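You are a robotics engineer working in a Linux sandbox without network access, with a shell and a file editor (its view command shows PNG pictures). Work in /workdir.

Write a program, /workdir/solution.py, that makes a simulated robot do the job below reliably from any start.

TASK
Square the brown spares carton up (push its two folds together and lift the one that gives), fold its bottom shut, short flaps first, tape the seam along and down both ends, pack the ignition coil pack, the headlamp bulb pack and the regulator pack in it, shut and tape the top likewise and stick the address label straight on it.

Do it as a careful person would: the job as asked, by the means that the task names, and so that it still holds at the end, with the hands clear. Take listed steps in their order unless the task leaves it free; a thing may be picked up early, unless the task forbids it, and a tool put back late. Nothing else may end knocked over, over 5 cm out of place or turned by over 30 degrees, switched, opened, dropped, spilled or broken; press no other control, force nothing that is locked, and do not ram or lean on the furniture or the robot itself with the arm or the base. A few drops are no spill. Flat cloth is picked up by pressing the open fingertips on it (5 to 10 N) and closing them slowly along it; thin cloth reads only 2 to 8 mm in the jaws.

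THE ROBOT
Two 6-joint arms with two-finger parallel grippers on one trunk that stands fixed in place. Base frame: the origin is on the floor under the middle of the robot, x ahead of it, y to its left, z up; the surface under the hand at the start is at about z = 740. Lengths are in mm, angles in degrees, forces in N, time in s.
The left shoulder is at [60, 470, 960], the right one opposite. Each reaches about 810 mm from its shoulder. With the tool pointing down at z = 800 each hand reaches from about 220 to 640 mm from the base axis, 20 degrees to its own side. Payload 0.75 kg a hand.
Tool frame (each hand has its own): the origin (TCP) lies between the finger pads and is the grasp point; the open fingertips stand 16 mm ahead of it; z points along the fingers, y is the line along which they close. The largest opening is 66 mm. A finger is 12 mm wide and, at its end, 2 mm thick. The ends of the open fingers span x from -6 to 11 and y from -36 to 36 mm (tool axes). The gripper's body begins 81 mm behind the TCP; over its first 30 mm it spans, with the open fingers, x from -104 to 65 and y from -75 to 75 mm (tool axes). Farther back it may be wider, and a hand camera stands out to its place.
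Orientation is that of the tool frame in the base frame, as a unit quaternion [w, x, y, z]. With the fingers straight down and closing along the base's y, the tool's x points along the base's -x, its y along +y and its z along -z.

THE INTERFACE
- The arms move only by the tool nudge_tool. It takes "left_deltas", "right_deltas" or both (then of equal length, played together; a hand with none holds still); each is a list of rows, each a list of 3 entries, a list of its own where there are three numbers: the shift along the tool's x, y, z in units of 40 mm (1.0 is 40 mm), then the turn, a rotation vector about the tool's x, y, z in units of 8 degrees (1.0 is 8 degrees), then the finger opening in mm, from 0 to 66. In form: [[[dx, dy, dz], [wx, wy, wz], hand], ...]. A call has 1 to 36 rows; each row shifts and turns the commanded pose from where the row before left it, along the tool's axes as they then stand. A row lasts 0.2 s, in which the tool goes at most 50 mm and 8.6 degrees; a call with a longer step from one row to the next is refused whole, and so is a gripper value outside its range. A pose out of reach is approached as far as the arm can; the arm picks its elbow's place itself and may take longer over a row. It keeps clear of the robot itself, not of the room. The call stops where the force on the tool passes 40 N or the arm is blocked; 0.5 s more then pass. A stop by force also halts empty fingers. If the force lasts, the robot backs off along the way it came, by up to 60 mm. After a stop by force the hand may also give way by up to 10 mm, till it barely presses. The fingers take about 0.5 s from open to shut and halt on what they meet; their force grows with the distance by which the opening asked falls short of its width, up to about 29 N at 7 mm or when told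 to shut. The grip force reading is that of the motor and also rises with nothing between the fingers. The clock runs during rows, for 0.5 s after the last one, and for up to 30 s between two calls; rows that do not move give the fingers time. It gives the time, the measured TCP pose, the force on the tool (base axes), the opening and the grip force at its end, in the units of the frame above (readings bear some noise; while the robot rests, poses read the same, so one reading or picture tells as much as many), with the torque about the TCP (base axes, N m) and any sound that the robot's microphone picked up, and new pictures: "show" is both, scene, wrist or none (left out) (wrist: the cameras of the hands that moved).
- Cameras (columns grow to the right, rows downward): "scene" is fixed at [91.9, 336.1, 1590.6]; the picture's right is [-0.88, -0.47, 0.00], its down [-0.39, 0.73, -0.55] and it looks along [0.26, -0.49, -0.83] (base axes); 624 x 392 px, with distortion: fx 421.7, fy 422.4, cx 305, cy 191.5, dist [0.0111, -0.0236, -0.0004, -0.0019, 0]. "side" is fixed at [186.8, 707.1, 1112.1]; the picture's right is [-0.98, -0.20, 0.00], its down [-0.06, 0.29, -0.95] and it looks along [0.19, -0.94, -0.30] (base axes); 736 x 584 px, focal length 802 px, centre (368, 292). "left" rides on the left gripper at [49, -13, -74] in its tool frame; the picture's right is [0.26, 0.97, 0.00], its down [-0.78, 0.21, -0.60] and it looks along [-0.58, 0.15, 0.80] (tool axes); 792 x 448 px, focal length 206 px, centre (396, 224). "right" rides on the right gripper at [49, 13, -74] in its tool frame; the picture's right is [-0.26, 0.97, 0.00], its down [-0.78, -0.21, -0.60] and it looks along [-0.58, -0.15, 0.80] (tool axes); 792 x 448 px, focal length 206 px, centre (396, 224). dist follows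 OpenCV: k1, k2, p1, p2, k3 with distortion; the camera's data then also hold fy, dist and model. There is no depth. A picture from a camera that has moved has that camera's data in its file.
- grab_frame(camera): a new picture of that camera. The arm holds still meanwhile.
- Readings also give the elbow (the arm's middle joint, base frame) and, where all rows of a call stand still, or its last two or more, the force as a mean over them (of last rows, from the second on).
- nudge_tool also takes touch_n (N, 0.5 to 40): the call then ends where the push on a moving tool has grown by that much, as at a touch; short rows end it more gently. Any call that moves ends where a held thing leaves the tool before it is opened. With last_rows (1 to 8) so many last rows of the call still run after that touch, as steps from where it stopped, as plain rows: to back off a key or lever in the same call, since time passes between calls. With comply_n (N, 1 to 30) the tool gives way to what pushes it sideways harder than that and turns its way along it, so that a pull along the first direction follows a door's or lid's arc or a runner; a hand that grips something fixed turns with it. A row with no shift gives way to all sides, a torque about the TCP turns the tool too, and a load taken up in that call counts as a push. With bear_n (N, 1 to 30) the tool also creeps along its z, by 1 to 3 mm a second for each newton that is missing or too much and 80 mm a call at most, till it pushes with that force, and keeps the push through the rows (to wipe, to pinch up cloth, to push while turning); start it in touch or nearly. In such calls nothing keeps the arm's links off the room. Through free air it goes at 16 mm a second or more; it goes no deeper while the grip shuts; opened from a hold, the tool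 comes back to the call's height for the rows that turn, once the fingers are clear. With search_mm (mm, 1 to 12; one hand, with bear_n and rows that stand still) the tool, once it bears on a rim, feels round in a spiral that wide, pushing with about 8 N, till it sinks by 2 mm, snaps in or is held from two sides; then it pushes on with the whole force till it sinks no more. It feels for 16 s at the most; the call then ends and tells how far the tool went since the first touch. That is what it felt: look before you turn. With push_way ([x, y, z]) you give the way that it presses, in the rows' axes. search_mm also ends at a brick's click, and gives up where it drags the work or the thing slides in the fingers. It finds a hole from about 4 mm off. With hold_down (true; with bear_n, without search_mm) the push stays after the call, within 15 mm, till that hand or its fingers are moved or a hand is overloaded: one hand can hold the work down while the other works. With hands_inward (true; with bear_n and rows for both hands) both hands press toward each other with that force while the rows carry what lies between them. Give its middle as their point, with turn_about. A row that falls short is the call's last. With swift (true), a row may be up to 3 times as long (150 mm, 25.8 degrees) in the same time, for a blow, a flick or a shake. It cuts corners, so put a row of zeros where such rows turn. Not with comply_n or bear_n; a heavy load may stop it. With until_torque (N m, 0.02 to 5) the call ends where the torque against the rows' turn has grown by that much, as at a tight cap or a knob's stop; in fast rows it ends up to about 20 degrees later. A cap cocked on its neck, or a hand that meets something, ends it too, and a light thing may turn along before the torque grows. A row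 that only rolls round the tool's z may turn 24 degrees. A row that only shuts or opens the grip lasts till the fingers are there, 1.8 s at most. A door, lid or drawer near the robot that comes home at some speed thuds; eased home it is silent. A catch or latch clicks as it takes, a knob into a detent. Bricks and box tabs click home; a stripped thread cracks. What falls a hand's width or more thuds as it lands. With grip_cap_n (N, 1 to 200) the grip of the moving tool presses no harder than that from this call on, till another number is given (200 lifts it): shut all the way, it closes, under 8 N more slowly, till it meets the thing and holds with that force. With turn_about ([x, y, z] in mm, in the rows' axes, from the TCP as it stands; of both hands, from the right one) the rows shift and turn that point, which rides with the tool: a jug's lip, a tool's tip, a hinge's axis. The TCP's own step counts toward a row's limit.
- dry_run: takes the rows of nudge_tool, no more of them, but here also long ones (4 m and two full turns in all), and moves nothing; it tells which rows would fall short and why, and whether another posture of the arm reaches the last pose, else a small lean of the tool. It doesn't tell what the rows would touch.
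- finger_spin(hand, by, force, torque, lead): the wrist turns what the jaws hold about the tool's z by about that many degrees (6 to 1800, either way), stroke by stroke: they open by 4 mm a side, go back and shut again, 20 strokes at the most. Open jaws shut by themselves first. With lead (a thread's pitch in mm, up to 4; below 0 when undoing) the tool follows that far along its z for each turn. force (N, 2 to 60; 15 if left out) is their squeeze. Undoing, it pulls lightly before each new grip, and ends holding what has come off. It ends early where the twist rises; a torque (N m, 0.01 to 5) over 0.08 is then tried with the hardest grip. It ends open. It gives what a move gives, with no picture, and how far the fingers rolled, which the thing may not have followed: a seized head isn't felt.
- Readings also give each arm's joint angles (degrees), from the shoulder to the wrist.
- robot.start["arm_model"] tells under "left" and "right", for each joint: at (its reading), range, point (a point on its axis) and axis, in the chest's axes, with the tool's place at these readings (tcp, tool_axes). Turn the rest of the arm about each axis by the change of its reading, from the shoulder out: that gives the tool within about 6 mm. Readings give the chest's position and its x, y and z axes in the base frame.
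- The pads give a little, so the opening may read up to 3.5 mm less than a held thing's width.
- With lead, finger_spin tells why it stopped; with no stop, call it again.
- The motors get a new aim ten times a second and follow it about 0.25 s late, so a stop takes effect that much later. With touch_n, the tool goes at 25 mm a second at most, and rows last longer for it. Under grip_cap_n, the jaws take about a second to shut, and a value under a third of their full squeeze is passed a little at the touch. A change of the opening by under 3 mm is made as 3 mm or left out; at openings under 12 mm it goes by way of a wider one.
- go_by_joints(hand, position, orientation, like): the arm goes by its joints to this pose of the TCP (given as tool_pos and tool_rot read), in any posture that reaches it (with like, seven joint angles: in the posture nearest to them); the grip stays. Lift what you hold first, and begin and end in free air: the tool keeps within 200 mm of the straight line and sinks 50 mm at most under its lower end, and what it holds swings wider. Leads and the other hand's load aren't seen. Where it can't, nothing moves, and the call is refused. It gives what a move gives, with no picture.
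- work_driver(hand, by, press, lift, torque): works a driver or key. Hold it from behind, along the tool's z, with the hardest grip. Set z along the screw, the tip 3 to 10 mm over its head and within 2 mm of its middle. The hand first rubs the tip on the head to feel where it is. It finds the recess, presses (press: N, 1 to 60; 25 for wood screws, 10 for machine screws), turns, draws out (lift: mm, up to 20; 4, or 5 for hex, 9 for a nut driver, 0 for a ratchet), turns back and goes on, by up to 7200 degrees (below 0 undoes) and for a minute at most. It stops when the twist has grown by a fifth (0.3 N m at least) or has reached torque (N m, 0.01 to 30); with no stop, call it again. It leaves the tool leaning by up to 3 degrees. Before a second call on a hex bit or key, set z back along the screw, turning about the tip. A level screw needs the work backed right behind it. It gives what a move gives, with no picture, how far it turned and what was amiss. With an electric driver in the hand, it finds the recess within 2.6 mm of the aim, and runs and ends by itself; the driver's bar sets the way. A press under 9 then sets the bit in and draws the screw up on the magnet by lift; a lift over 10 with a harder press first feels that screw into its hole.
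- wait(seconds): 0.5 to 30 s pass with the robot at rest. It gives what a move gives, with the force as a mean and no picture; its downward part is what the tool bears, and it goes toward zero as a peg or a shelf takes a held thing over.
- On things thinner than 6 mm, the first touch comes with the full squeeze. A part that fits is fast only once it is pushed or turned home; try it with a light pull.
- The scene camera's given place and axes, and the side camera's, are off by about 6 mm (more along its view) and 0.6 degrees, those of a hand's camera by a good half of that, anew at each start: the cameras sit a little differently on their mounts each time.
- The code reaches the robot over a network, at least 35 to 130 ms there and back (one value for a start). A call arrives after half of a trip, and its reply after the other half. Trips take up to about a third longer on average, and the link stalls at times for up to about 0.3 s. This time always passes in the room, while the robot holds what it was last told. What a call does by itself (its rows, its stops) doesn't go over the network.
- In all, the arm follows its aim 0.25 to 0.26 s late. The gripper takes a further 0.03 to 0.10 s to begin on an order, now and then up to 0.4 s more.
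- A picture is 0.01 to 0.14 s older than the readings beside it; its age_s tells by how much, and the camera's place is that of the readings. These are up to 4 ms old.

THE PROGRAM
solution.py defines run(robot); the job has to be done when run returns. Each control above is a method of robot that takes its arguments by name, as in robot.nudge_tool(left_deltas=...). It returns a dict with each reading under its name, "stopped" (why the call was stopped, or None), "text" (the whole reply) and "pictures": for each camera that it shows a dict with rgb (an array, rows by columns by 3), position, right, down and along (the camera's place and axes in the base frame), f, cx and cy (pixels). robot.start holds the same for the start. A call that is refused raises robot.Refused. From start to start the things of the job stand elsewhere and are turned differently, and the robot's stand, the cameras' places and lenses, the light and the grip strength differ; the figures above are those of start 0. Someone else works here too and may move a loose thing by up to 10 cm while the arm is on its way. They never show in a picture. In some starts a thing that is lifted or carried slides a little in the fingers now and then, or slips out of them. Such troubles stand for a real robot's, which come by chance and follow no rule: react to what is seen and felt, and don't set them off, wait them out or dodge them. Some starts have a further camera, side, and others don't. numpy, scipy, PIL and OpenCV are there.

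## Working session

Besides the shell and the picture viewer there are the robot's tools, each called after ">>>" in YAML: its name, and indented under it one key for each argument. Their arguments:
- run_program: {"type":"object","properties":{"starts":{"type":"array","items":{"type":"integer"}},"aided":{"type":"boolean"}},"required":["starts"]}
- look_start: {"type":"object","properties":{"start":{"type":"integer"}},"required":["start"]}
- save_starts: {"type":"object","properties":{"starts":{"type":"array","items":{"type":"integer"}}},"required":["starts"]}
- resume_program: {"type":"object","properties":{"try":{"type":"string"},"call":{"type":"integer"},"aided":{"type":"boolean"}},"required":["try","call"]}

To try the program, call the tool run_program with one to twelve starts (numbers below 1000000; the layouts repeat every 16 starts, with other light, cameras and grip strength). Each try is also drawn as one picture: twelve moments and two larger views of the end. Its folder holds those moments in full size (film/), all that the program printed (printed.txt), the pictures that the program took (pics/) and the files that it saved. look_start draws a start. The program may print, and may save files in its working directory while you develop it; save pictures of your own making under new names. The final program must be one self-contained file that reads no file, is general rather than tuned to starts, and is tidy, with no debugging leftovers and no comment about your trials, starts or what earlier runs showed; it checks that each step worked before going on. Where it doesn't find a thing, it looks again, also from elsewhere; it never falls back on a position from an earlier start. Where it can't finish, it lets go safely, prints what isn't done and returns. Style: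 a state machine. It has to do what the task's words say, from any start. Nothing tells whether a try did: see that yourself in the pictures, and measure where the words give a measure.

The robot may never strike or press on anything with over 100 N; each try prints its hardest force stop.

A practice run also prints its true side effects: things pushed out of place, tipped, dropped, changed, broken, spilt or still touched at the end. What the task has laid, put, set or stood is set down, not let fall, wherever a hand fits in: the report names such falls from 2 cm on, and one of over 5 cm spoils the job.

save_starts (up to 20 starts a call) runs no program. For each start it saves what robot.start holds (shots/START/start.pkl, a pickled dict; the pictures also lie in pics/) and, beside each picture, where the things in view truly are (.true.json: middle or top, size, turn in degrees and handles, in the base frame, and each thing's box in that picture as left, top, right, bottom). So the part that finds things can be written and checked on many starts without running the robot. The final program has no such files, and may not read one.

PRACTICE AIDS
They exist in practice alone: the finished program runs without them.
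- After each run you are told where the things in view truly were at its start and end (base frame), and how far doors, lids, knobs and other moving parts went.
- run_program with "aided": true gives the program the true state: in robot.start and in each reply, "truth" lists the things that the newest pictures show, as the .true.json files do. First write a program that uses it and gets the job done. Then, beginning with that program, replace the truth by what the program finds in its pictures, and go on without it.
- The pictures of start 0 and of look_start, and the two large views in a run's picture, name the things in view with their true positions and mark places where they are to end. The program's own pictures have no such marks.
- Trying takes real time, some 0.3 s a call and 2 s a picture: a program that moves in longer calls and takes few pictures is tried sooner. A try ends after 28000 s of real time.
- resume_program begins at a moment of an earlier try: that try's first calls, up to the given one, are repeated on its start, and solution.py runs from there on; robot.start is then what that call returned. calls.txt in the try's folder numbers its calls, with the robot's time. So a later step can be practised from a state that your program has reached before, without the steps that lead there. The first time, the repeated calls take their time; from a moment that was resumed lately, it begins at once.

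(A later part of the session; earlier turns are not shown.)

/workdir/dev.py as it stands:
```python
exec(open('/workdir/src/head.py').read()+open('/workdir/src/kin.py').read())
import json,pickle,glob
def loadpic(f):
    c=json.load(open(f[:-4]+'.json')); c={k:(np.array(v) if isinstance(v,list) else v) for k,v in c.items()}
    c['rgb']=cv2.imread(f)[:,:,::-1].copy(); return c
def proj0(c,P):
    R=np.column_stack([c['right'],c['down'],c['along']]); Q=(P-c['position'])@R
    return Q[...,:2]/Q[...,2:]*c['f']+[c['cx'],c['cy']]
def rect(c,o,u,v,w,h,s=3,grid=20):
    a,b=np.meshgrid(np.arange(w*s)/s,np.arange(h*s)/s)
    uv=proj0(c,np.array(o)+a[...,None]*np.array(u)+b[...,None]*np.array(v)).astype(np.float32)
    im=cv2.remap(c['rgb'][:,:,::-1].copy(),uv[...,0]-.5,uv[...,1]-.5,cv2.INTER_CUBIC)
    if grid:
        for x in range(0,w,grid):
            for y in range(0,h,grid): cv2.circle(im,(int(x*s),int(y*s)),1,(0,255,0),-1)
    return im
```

```bash
cd /workdir && ls -la . src exp 2>/dev/null | head -150 && cat mk.sh last.sh
```

```text
.:
total 2588
drwxr-xr-x 10 agent agent    4096 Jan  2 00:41 .
drwxr-xr-x 22 root  root     4096 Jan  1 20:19 ..
drwxr-xr-x  2 agent agent    4096 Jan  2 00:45 __pycache__
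-rwxr-xr-x  1 agent agent     133 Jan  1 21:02 b.sh
-rw-r--r--  1 agent agent 2358245 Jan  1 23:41 cal.pkl
-rw-r--r--  1 agent agent    1448 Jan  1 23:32 cal.py
-rw-r--r--  1 agent agent     494 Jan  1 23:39 ch.py
-rw-r--r--  1 agent agent     306 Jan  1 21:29 chk.py
-rw-r--r--  1 agent agent     833 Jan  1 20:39 crop.py
-rw-r--r--  1 agent agent    2705 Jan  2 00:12 d1.py
-rw-r--r--  1 agent agent     957 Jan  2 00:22 d2.py
-rw-r--r--  1 agent agent     852 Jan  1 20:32 dev.py
drwxr-xr-x  2 agent agent    4096 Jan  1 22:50 exp
-rw-r--r--  1 agent agent     828 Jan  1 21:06 fitK.py
-rw-r--r--  1 agent agent    1671 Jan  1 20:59 fitf.py
-rw-r--r--  1 agent agent    1638 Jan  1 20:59 fitf2.py
-rw-r--r--  1 agent agent     868 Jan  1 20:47 fitk.py
-rw-r--r--  1 agent agent     745 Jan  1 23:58 fix0.pkl
-rw-r--r--  1 agent agent     745 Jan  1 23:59 fix10.pkl
-rw-r--r--  1 agent agent     745 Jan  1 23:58 fix5.pkl
-rw-r--r--  1 agent agent     962 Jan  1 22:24 k1.py
-rw-r--r--  1 agent agent     284 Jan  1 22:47 k2.py
-rw-r--r--  1 agent agent     506 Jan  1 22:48 k3.py
-rw-r--r--  1 agent agent     722 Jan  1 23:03 k4.py
-rw-r--r--  1 agent agent     652 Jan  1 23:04 k5.py
-rw-r--r--  1 agent agent     493 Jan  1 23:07 k6.py
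-rwxr-xr-x  1 agent agent     199 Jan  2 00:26 last.sh
-rw-r--r--  1 agent agent     829 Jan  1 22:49 lay.py
-rwxr-xr-x  1 agent agent     250 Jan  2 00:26 mk.sh
-rw-r--r--  1 agent agent     607 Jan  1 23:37 mont.py
-rw-r--r--  1 agent agent     803 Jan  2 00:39 o1.py
-rw-r--r--  1 agent agent     599 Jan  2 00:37 o2.py
-rw-r--r--  1 agent agent     844 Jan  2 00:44 o3.py
-rw-r--r--  1 agent agent    2940 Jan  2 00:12 pdev.py
drwxr-xr-x  2 agent agent    4096 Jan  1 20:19 pics
-rw-r--r--  1 agent agent     729 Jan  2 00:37 pj.py
drwxr-xr-x 70 agent agent    4096 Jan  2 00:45 runs
drwxr-xr-x 18 agent agent    4096 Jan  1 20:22 shots
-rw-r--r--  1 agent agent   49291 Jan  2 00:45 solution.py
drwxr-xr-x  2 agent agent    4096 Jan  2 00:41 src
drwxr-xr-x  3 agent agent    4096 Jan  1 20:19 start0
-rw-r--r--  1 agent agent     471 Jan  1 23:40 t1.py
-rw-r--r--  1 agent agent    1768 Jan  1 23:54 t10.py
-rw-r--r--  1 agent agent    1286 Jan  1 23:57 t11.py
-rw-r--r--  1 agent agent     335 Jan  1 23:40 t2.py
-rw-r--r--  1 agent agent     722 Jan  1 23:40 t3.py
-rw-r--r--  1 agent agent     662 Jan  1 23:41 t4.py
-rw-r--r--  1 agent agent    2103 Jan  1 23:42 t5.py
-rw-r--r--  1 agent agent    2574 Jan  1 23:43 t6.py
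-rw-r--r--  1 agent agent    1283 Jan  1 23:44 t7.py
-rw-r--r--  1 agent agent     856 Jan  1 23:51 t8.py
-rw-r--r--  1 agent agent    1076 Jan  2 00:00 t9.py
-rw-r--r--  1 agent agent     557 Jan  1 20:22 tools_show.py
-rw-r--r--  1 agent agent     654 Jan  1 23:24 top.py
-rw-r--r--  1 agent agent     646 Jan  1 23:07 two.py
-rw-r--r--  1 agent agent     325 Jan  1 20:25 up.py
drwxr-xr-x  2 agent agent    4096 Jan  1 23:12 v

exp:
total 48
drwxr-xr-x  2 agent agent 4096 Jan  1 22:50 .
drwxr-xr-x 10 agent agent 4096 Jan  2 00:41 ..
-rw-r--r--  1 agent agent  845 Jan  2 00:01 e1.py
-rw-r--r--  1 agent agent 1137 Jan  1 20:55 e2.py
-rw-r--r--  1 agent agent 2866 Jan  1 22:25 fl.py
-rw-r--r--  1 agent agent 1446 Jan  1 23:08 gun.py
-rw-r--r--  1 agent agent  454 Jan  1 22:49 hd.py
-rw-r--r--  1 agent agent 1462 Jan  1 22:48 hook46.py
-rw-r--r--  1 agent agent 2163 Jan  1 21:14 sq.py
-rw-r--r--  1 agent agent 1377 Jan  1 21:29 tr.py
-rw-r--r--  1 agent agent 2150 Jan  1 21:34 tu.py
-rw-r--r--  1 agent agent  933 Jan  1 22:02 up.py

src:
total 92
drwxr-xr-x  2 agent agent  4096 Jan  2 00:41 .
drwxr-xr-x 10 agent agent  4096 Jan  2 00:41 ..
-rw-r--r--  1 agent agent  6812 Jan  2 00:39 arms.py
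-rw-r--r--  1 agent agent  9018 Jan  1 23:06 arms0.py
-rw-r--r--  1 agent agent  2010 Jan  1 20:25 base0.py
-rw-r--r--  1 agent agent  3820 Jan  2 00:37 dev.py
-rw-r--r--  1 agent agent   139 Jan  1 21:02 devlog.py
-rw-r--r--  1 agent agent  1341 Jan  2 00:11 head.py
-rw-r--r--  1 agent agent  4021 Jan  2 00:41 j1.py
-rw-r--r--  1 agent agent  6617 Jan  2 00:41 j2.py
-rw-r--r--  1 agent agent  5611 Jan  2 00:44 j3.py
-rw-r--r--  1 agent agent   333 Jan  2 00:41 j9.py
-rw-r--r--  1 agent agent  1767 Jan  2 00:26 kin.py
-rw-r--r--  1 agent agent 17423 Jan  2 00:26 see.py
#!/bin/bash
# mk.sh "until states" "patch code"
cd /workdir; cat src/{head,devlog,kin,see,arms}.py src/j?.py exp/tr.py src/dev.py > solution.py
printf 'UNTIL="%s".split()\nPATCH="""%s"""\n' "$1" "$2" >> solution.py; python3 -m py_compile solution.py
#!/bin/bash
# last.sh [grep -v pattern] [n runs]
for d in $(ls -d /workdir/runs/* | tail -${2:-1}); do echo "#${d##*/}"; grep -v -E "${1:-zzz}" $d/log.txt | cut -c1-220; tail -5 $d/printed.txt; done
```

```bash
cd /workdir && wc src/*.py && cat src/head.py src/kin.py src/arms.py
```

```text
  110   514  6812 src/arms.py
  133   569  9018 src/arms0.py
   36   102  2010 src/base0.py
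   68   293  3820 src/dev.py
    3     9   139 src/devlog.py
   23    76  1341 src/head.py
   57   288  4021 src/j1.py
   86   385  6617 src/j2.py
   77   399  5611 src/j3.py
   10    23   333 src/j9.py
   38   103  1767 src/kin.py
  235  1000 17423 src/see.py
  876  3761 58912 total
import numpy as np, cv2, time, os, pickle
from scipy.spatial.transform import Rotation as Rot
from scipy.optimize import least_squares
np.set_printoptions(precision=1, suppress=True, linewidth=160)
X,Y,Z=np.eye(3); O=np.zeros(3)
def q2R(q): return Rot.from_quat([q[1],q[2],q[3],q[0]]).as_matrix()
def R2q(R):
    q=Rot.from_matrix(R).as_quat(); return [q[3],q[0],q[1],q[2]]
def unit(v): v=np.asarray(v,float); return v/np.linalg.norm(v)
def V(*a): return np.array(a,float)
norm=np.linalg.norm
def capped(v,most): return v*min(1,most/(norm(v)+1e-9))
def frame(z,x):
    z=unit(z); x=np.asarray(x,float); x=unit(x-z*(x@z)); return np.column_stack([x,np.cross(z,x),z])
def rv(v): return Rot.from_rotvec(np.radians(v)).as_matrix()
def logR(R): return Rot.from_matrix(R).as_rotvec(degrees=True)
CAMP={'left':np.array([49,-13,-74.]),'right':np.array([49,13,-74.])}
CAMA={'left':np.array([[0.26,0.97,0],[-0.78,0.21,-0.6],[-0.58,0.15,0.8]]).T,'right':np.array([[-0.26,0.97,0],[-0.78,-0.21,-0.6],[-0.58,-0.15,0.8]]).T}
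def look(h,campos,target,imgdown,up=25):
    z=unit(np.array(target,float)-campos); d=np.array(imgdown,float); d=unit(d-z*(d@z)); x=np.cross(d,z)
    a=np.radians(up); z2=z*np.cos(a)+d*np.sin(a); d2=np.cross(z2,x)
    U,_,W=np.linalg.svd(CAMA[h]); R=np.column_stack([x,d2,z2])@(U@W).T
    return np.array(campos,float)-R@CAMP[h],R
SIDE={'left':1,'right':-1}
def rx(a): c,s=np.cos(a),np.sin(a); return np.array([[1,0,0],[0,c,-s],[0,s,c]])
def ry(a): c,s=np.cos(a),np.sin(a); return np.array([[c,0,s],[0,1,0],[-s,0,c]])
def rz(a): c,s=np.cos(a),np.sin(a); return np.array([[c,-s,0],[s,c,0],[0,0,1]])
def heading(deg): return rz(np.radians(deg))@X
def shoulder(h): return V(60,470*SIDE[h],960)
L1,L2,L3,A0=305.94,300.0,199.8,np.arctan2(60,300)
LO=np.array([-175,-104,2,-175,-105,-175.]);HI=np.array([175,70,178,175,126,175.])
def fk(h,q,full=False):
    s=-SIDE[h]; q=np.radians(q)
    S=np.array([60,470*SIDE[h],960.])
    R1=rz(s*q[0]); E=S+R1@ry(q[1]+A0)@[0,0,L1]
    R3=R1@ry(q[1]+q[2]); W=E+R3@[0,0,L2]
    R=R3@rz(s*q[3])@ry(q[4])@rz(s*q[5])
    p=W+R[:,2]*L3
    return (p,R,E,W) if full else (p,R)
def ik(h,p,R,flip=False):
    s=-SIDE[h]; S=np.array([60,470*SIDE[h],960.])
    W=np.asarray(p,float)-R[:,2]*L3-S
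    az=np.arctan2(W[1],W[0]); r=np.hypot(W[0],W[1]); d=np.hypot(r,W[2])
    c=(d*d-L1*L1-L2*L2)/(2*L1*L2)
    if abs(c)>1: return None
    b=np.arccos(c); up=np.arctan2(r,W[2])-np.arctan2(L2*np.sin(b),L1+L2*c)
    q2=up-A0; q3=b+A0
    M=(rz(az)@ry(q2+q3)).T@R
    q5=np.arccos(np.clip(M[2,2],-1,1)); q4=np.arctan2(M[1,2],M[0,2]); q6=np.arctan2(M[2,1],-M[2,0])
    if flip: q5,q4,q6=-q5,q4-np.pi*np.sign(q4),q6-np.pi*np.sign(q6)
    return np.degrees([s*az,q2,q3,s*q4,q5,s*q6])
def margin(q): return -99 if q is None else float(min((q-LO).min(),(HI-q).min()))
def ikn(h,p,R,near):
    a,b=ik(h,p,R),ik(h,p,R,True)
    if a is None: return None
    return min((a,b),key=lambda q:np.abs(q-near).sum())
def jac(h,q):
    p,R=fk(h,q); cols=[]
    for d in np.eye(6)*.01:
        a,B=fk(h,q+d); cols.append(np.r_[(a-p)/1000/np.radians(.01),logR(B@R.T)/.01])
    return np.array(cols).T

class Trouble(Exception):
    """A step did not go as planned."""
class Dropped(Trouble):
    """A held thing left the fingers."""
STIFF=V(105,265,220,45,45,12)
PLAY=V(.33,.55,.5,.3,.2,.35); SAG=V(0,.15,.15,0,0,0)
HULL=np.array([[x,y*side,z] for side in(-1,1) for x,y,z in((0,36,16),(25,30,-50),(-25,30,-50),(28,75,-81),(-28,75,-81),(28,40,-81),(-28,40,-81),(28,75,-100),(-28,75,-100),
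              (62,22,-72),(-104,22,-105),(-70,22,-100),(-104,22,-135),(32,25,-160),(-32,25,-160),(35,25,-230),(-35,25,-230))])
def clearance(shape,poses):
    """Least distance between the hand's body, at any of the poses, and the shape."""
    points=np.vstack([w[0]+HULL[HULL[:,2]<-60]@w[1].T for w in poses])
    return (np.abs(np.einsum('nbi,bij->nbj',points[:,None]-shape.C,shape.R))-shape.H).max(2).min()
def lowest(p,R): return p[2]+(HULL@R[2]).min()
def tilted(d,tilt,roll=180):
    """Tool axes that point down, tilted toward d; at roll 180 the camera is underneath."""
    t=np.radians(tilt); return frame(unit(d)*np.sin(t)-Z*np.cos(t),unit(d)*np.cos(t)+Z*np.sin(t))@rz(np.radians(roll))
def tip(p,R): return p-R[:,2]*16,R
def blend(A,B,k): return A@rv(logR(A.T@B)*k)
def slack(hand,poses,flip=False):
    """Least room to a joint limit along a list of poses, in degrees; below zero if out of reach."""
    q=ik(hand,*poses[0][:2],flip); least=margin(q)
    for w in poses[1:]:
        if q is None: break
        n=ikn(hand,*w[:2],q); least=min(least,margin(n) if n is None or np.abs(n-q).max()<70 else -50); q=n
    return least
class Arms:
    """Moves both arms along waypoints (place, axes, opening, push), making up for joint zeros, friction and softness."""
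    def __init__(s,robot,rig):
        s.robot,s.rig,s.now=robot,rig,robot.start
        s.gap={h:66 for h in SIDE}; s.load={h:(0,O) for h in SIDE}; s.cmd,s.goal,s.way,s.push,s.trust={},{},{},{},{}
        s.reset()
    def reset(s):
        for h in SIDE: s.cmd[h],s.goal[h],s.way[h],s.push[h],s.trust[h]=s.reading(h),s.pose(h),np.zeros(6),np.zeros(6),1.
    def reading(s,h): return V(*s.now[h+'_tool_pos']),q2R(s.now[h+'_tool_rot'])
    def raw(s,h):
        q=np.delete(s.now[h+'_joint angles'],2); n=ikn(h,*s.reading(h),q); return q if n is None else n
    def joints(s,h): return s.raw(h)+s.rig.zeros(h)[:6]
    def pose(s,h): return fk(h,s.joints(h))
    def error(s,h): return s.pose(h)[0]-s.goal[h][0]
    def opening(s,h): return s.now[h+'_finger_gap']
    def bend(s,h,q,push):
        weight,at=s.load[h]; total=push+np.r_[Z*weight,np.cross(fk(h,q)[1]@at/1000,Z*weight)]
        return np.degrees(jac(h,q).T@total/STIFF) if total.any() else 0
    def felt(s,h):
        """The force that the hand exerts, from how far its joints trail their command."""
        q=s.raw(h); aim=ikn(h,*s.cmd[h],q)
        if aim is None: return O
        return np.linalg.lstsq(jac(h,q)[:3].T/STIFF[:,None],np.radians(aim+SAG-PLAY*s.way[h]-q-s.bend(h,q,np.zeros(6))),rcond=None)[0]
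    def commands(s,h,path):
        q=s.joints(h); way=s.way[h]; out=[]
        for w in path:
            n=ikn(h,w[0],w[1],q)
            if margin(n)<0: raise Trouble(f'the {h} hand cannot reach {np.round(w[0])}')
            way=np.clip(way+(n-q)/.15,-1,1); q=n; push=w[3] if len(w)>3 else s.push[h]
            out.append(fk(h,q-s.rig.zeros(h)[:6]+PLAY*way-SAG+s.bend(h,q,push))+(w[2] if len(w)>2 else None,way,push))
        return out
    def send(s,**rows):
        s.now=s.robot.nudge_tool(**rows); why=s.now['stopped']
        if why:
            if 'left the tool' in why:
                for h in SIDE:
                    if h+'_deltas' in rows: s.cmd[h],s.goal[h],s.way[h],s.push[h]=s.reading(h),s.pose(h),np.zeros(6),np.zeros(6)
                raise Dropped(why)
            s.reset(); raise Trouble(why)
    def play(s,paths,free=SIDE):
        """Run dense paths together; hands named in free touch nothing, so what error they end with is corrected."""
        n=max(map(len,paths.values())); paths={h:v+[v[-1]]*(n-len(v)) for h,v in paths.items()}
        aims={h:s.commands(h,v) for h,v in paths.items()}
        for i in range(0,n,36):
            rows={}
            for h,v in aims.items():
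                p,R=s.cmd[h]; rows[h+'_deltas']=[]
                for w in v[i:i+36]:
                    if w[2] is not None: s.gap[h]=w[2]
                    d=capped(R.T@(w[0]-p),49); r=capped(logR(R.T@w[1]),8.5)
                    rows[h+'_deltas'].append([(d/40).tolist(),(r/8).tolist(),float(s.gap[h])]); p,R=p+R@d,R@rv(r)
                s.cmd[h],s.way[h],s.push[h],s.goal[h]=(p,R),w[3],w[4],paths[h][min(i+35,n-1)][:2]
            s.send(**rows)
        for h in paths:
            if h in free:
                p,R=s.pose(h); g=s.trust[h]; s.trust[h]=max(.35,g*.6)
                s.cmd[h]=(s.cmd[h][0]+g*capped(p-s.goal[h][0],12),rv(g*capped(logR(R@s.goal[h][1].T),3))@s.cmd[h][1])
    def line(s,h,points,step=30,turn=6,start=None):
        """Dense straight path through waypoints; an entry left out or None stays as it is."""
        p0,R0=start or s.goal[h]; f0=s.push[h]; out=[]
        for w in points:
            p1,R1,gap,f1=(tuple(w)+(None,)*3)[:4]
            p1=p0 if p1 is None else p1; R1=R0 if R1 is None else R1; f1=f0 if f1 is None else np.r_[f1,np.zeros(6-len(f1))]
            r=logR(R0.T@R1); n=max(1,int(np.ceil(max(norm(p1-p0)/step,norm(r)/turn,norm(f1-f0)/1.5))))
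            out+=[(p0+(p1-p0)*i/n,R0@rv(r*i/n),gap,f0+(f1-f0)*i/n) for i in range(1,n+1)]; p0,R0,f0=p1,R1,f1
        return out
    def arc(s,h,p,R,flip=False,start=None):
        """Path on which every joint turns evenly."""
        q0=ikn(h,*(start or s.goal[h]),s.joints(h)); q1=ik(h,p,R,flip)
        if q0 is None or margin(q1)<0: raise Trouble(f'the {h} hand cannot reach {np.round(p)}')
        n=max(2,int(np.abs(q1-q0).max()/10))
        while True:
            w=[fk(h,q0+(q1-q0)*i/n) for i in range(n+1)]
            if all(norm(a[0]-b[0])<38 and norm(logR(a[1].T@b[1]))<7 for a,b in zip(w,w[1:])): return w[1:]
            n+=1+n//8
    def over(s,h,p,R,floor,gap=None,flip=False):
        """Path to a pose that keeps the whole hand above the height floor on the way."""
        up=lambda p,R:(p+Z*max(0,floor-lowest(p,R)),R); first=up(*s.goal[h])
        return s.line(h,[first+(None,O)]+[up(*w)+(gap,) for w in s.arc(h,*up(p,R),flip,first)]+[(p,R,gap)],40,7.5)
    def path(s,h,points,step=30,turn=6,free=SIDE): s.play({h:s.line(h,points,step,turn)},free)
    def both(s,left,right,step=30,turn=6,free=SIDE): s.play({'left':s.line('left',left,step,turn),'right':s.line('right',right,step,turn)},free)
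    def shift(s,h,d,step=30,free=SIDE): s.path(h,[(s.goal[h][0]+d,)],step,free=free)
    def grip(s,h,gap,cap=None,rows=1):
        s.gap[h]=gap; s.send(**{h+'_deltas':[[[0,0,0],[0,0,0],float(gap)]]*rows},**({'grip_cap_n':cap} if cap else {}))
```

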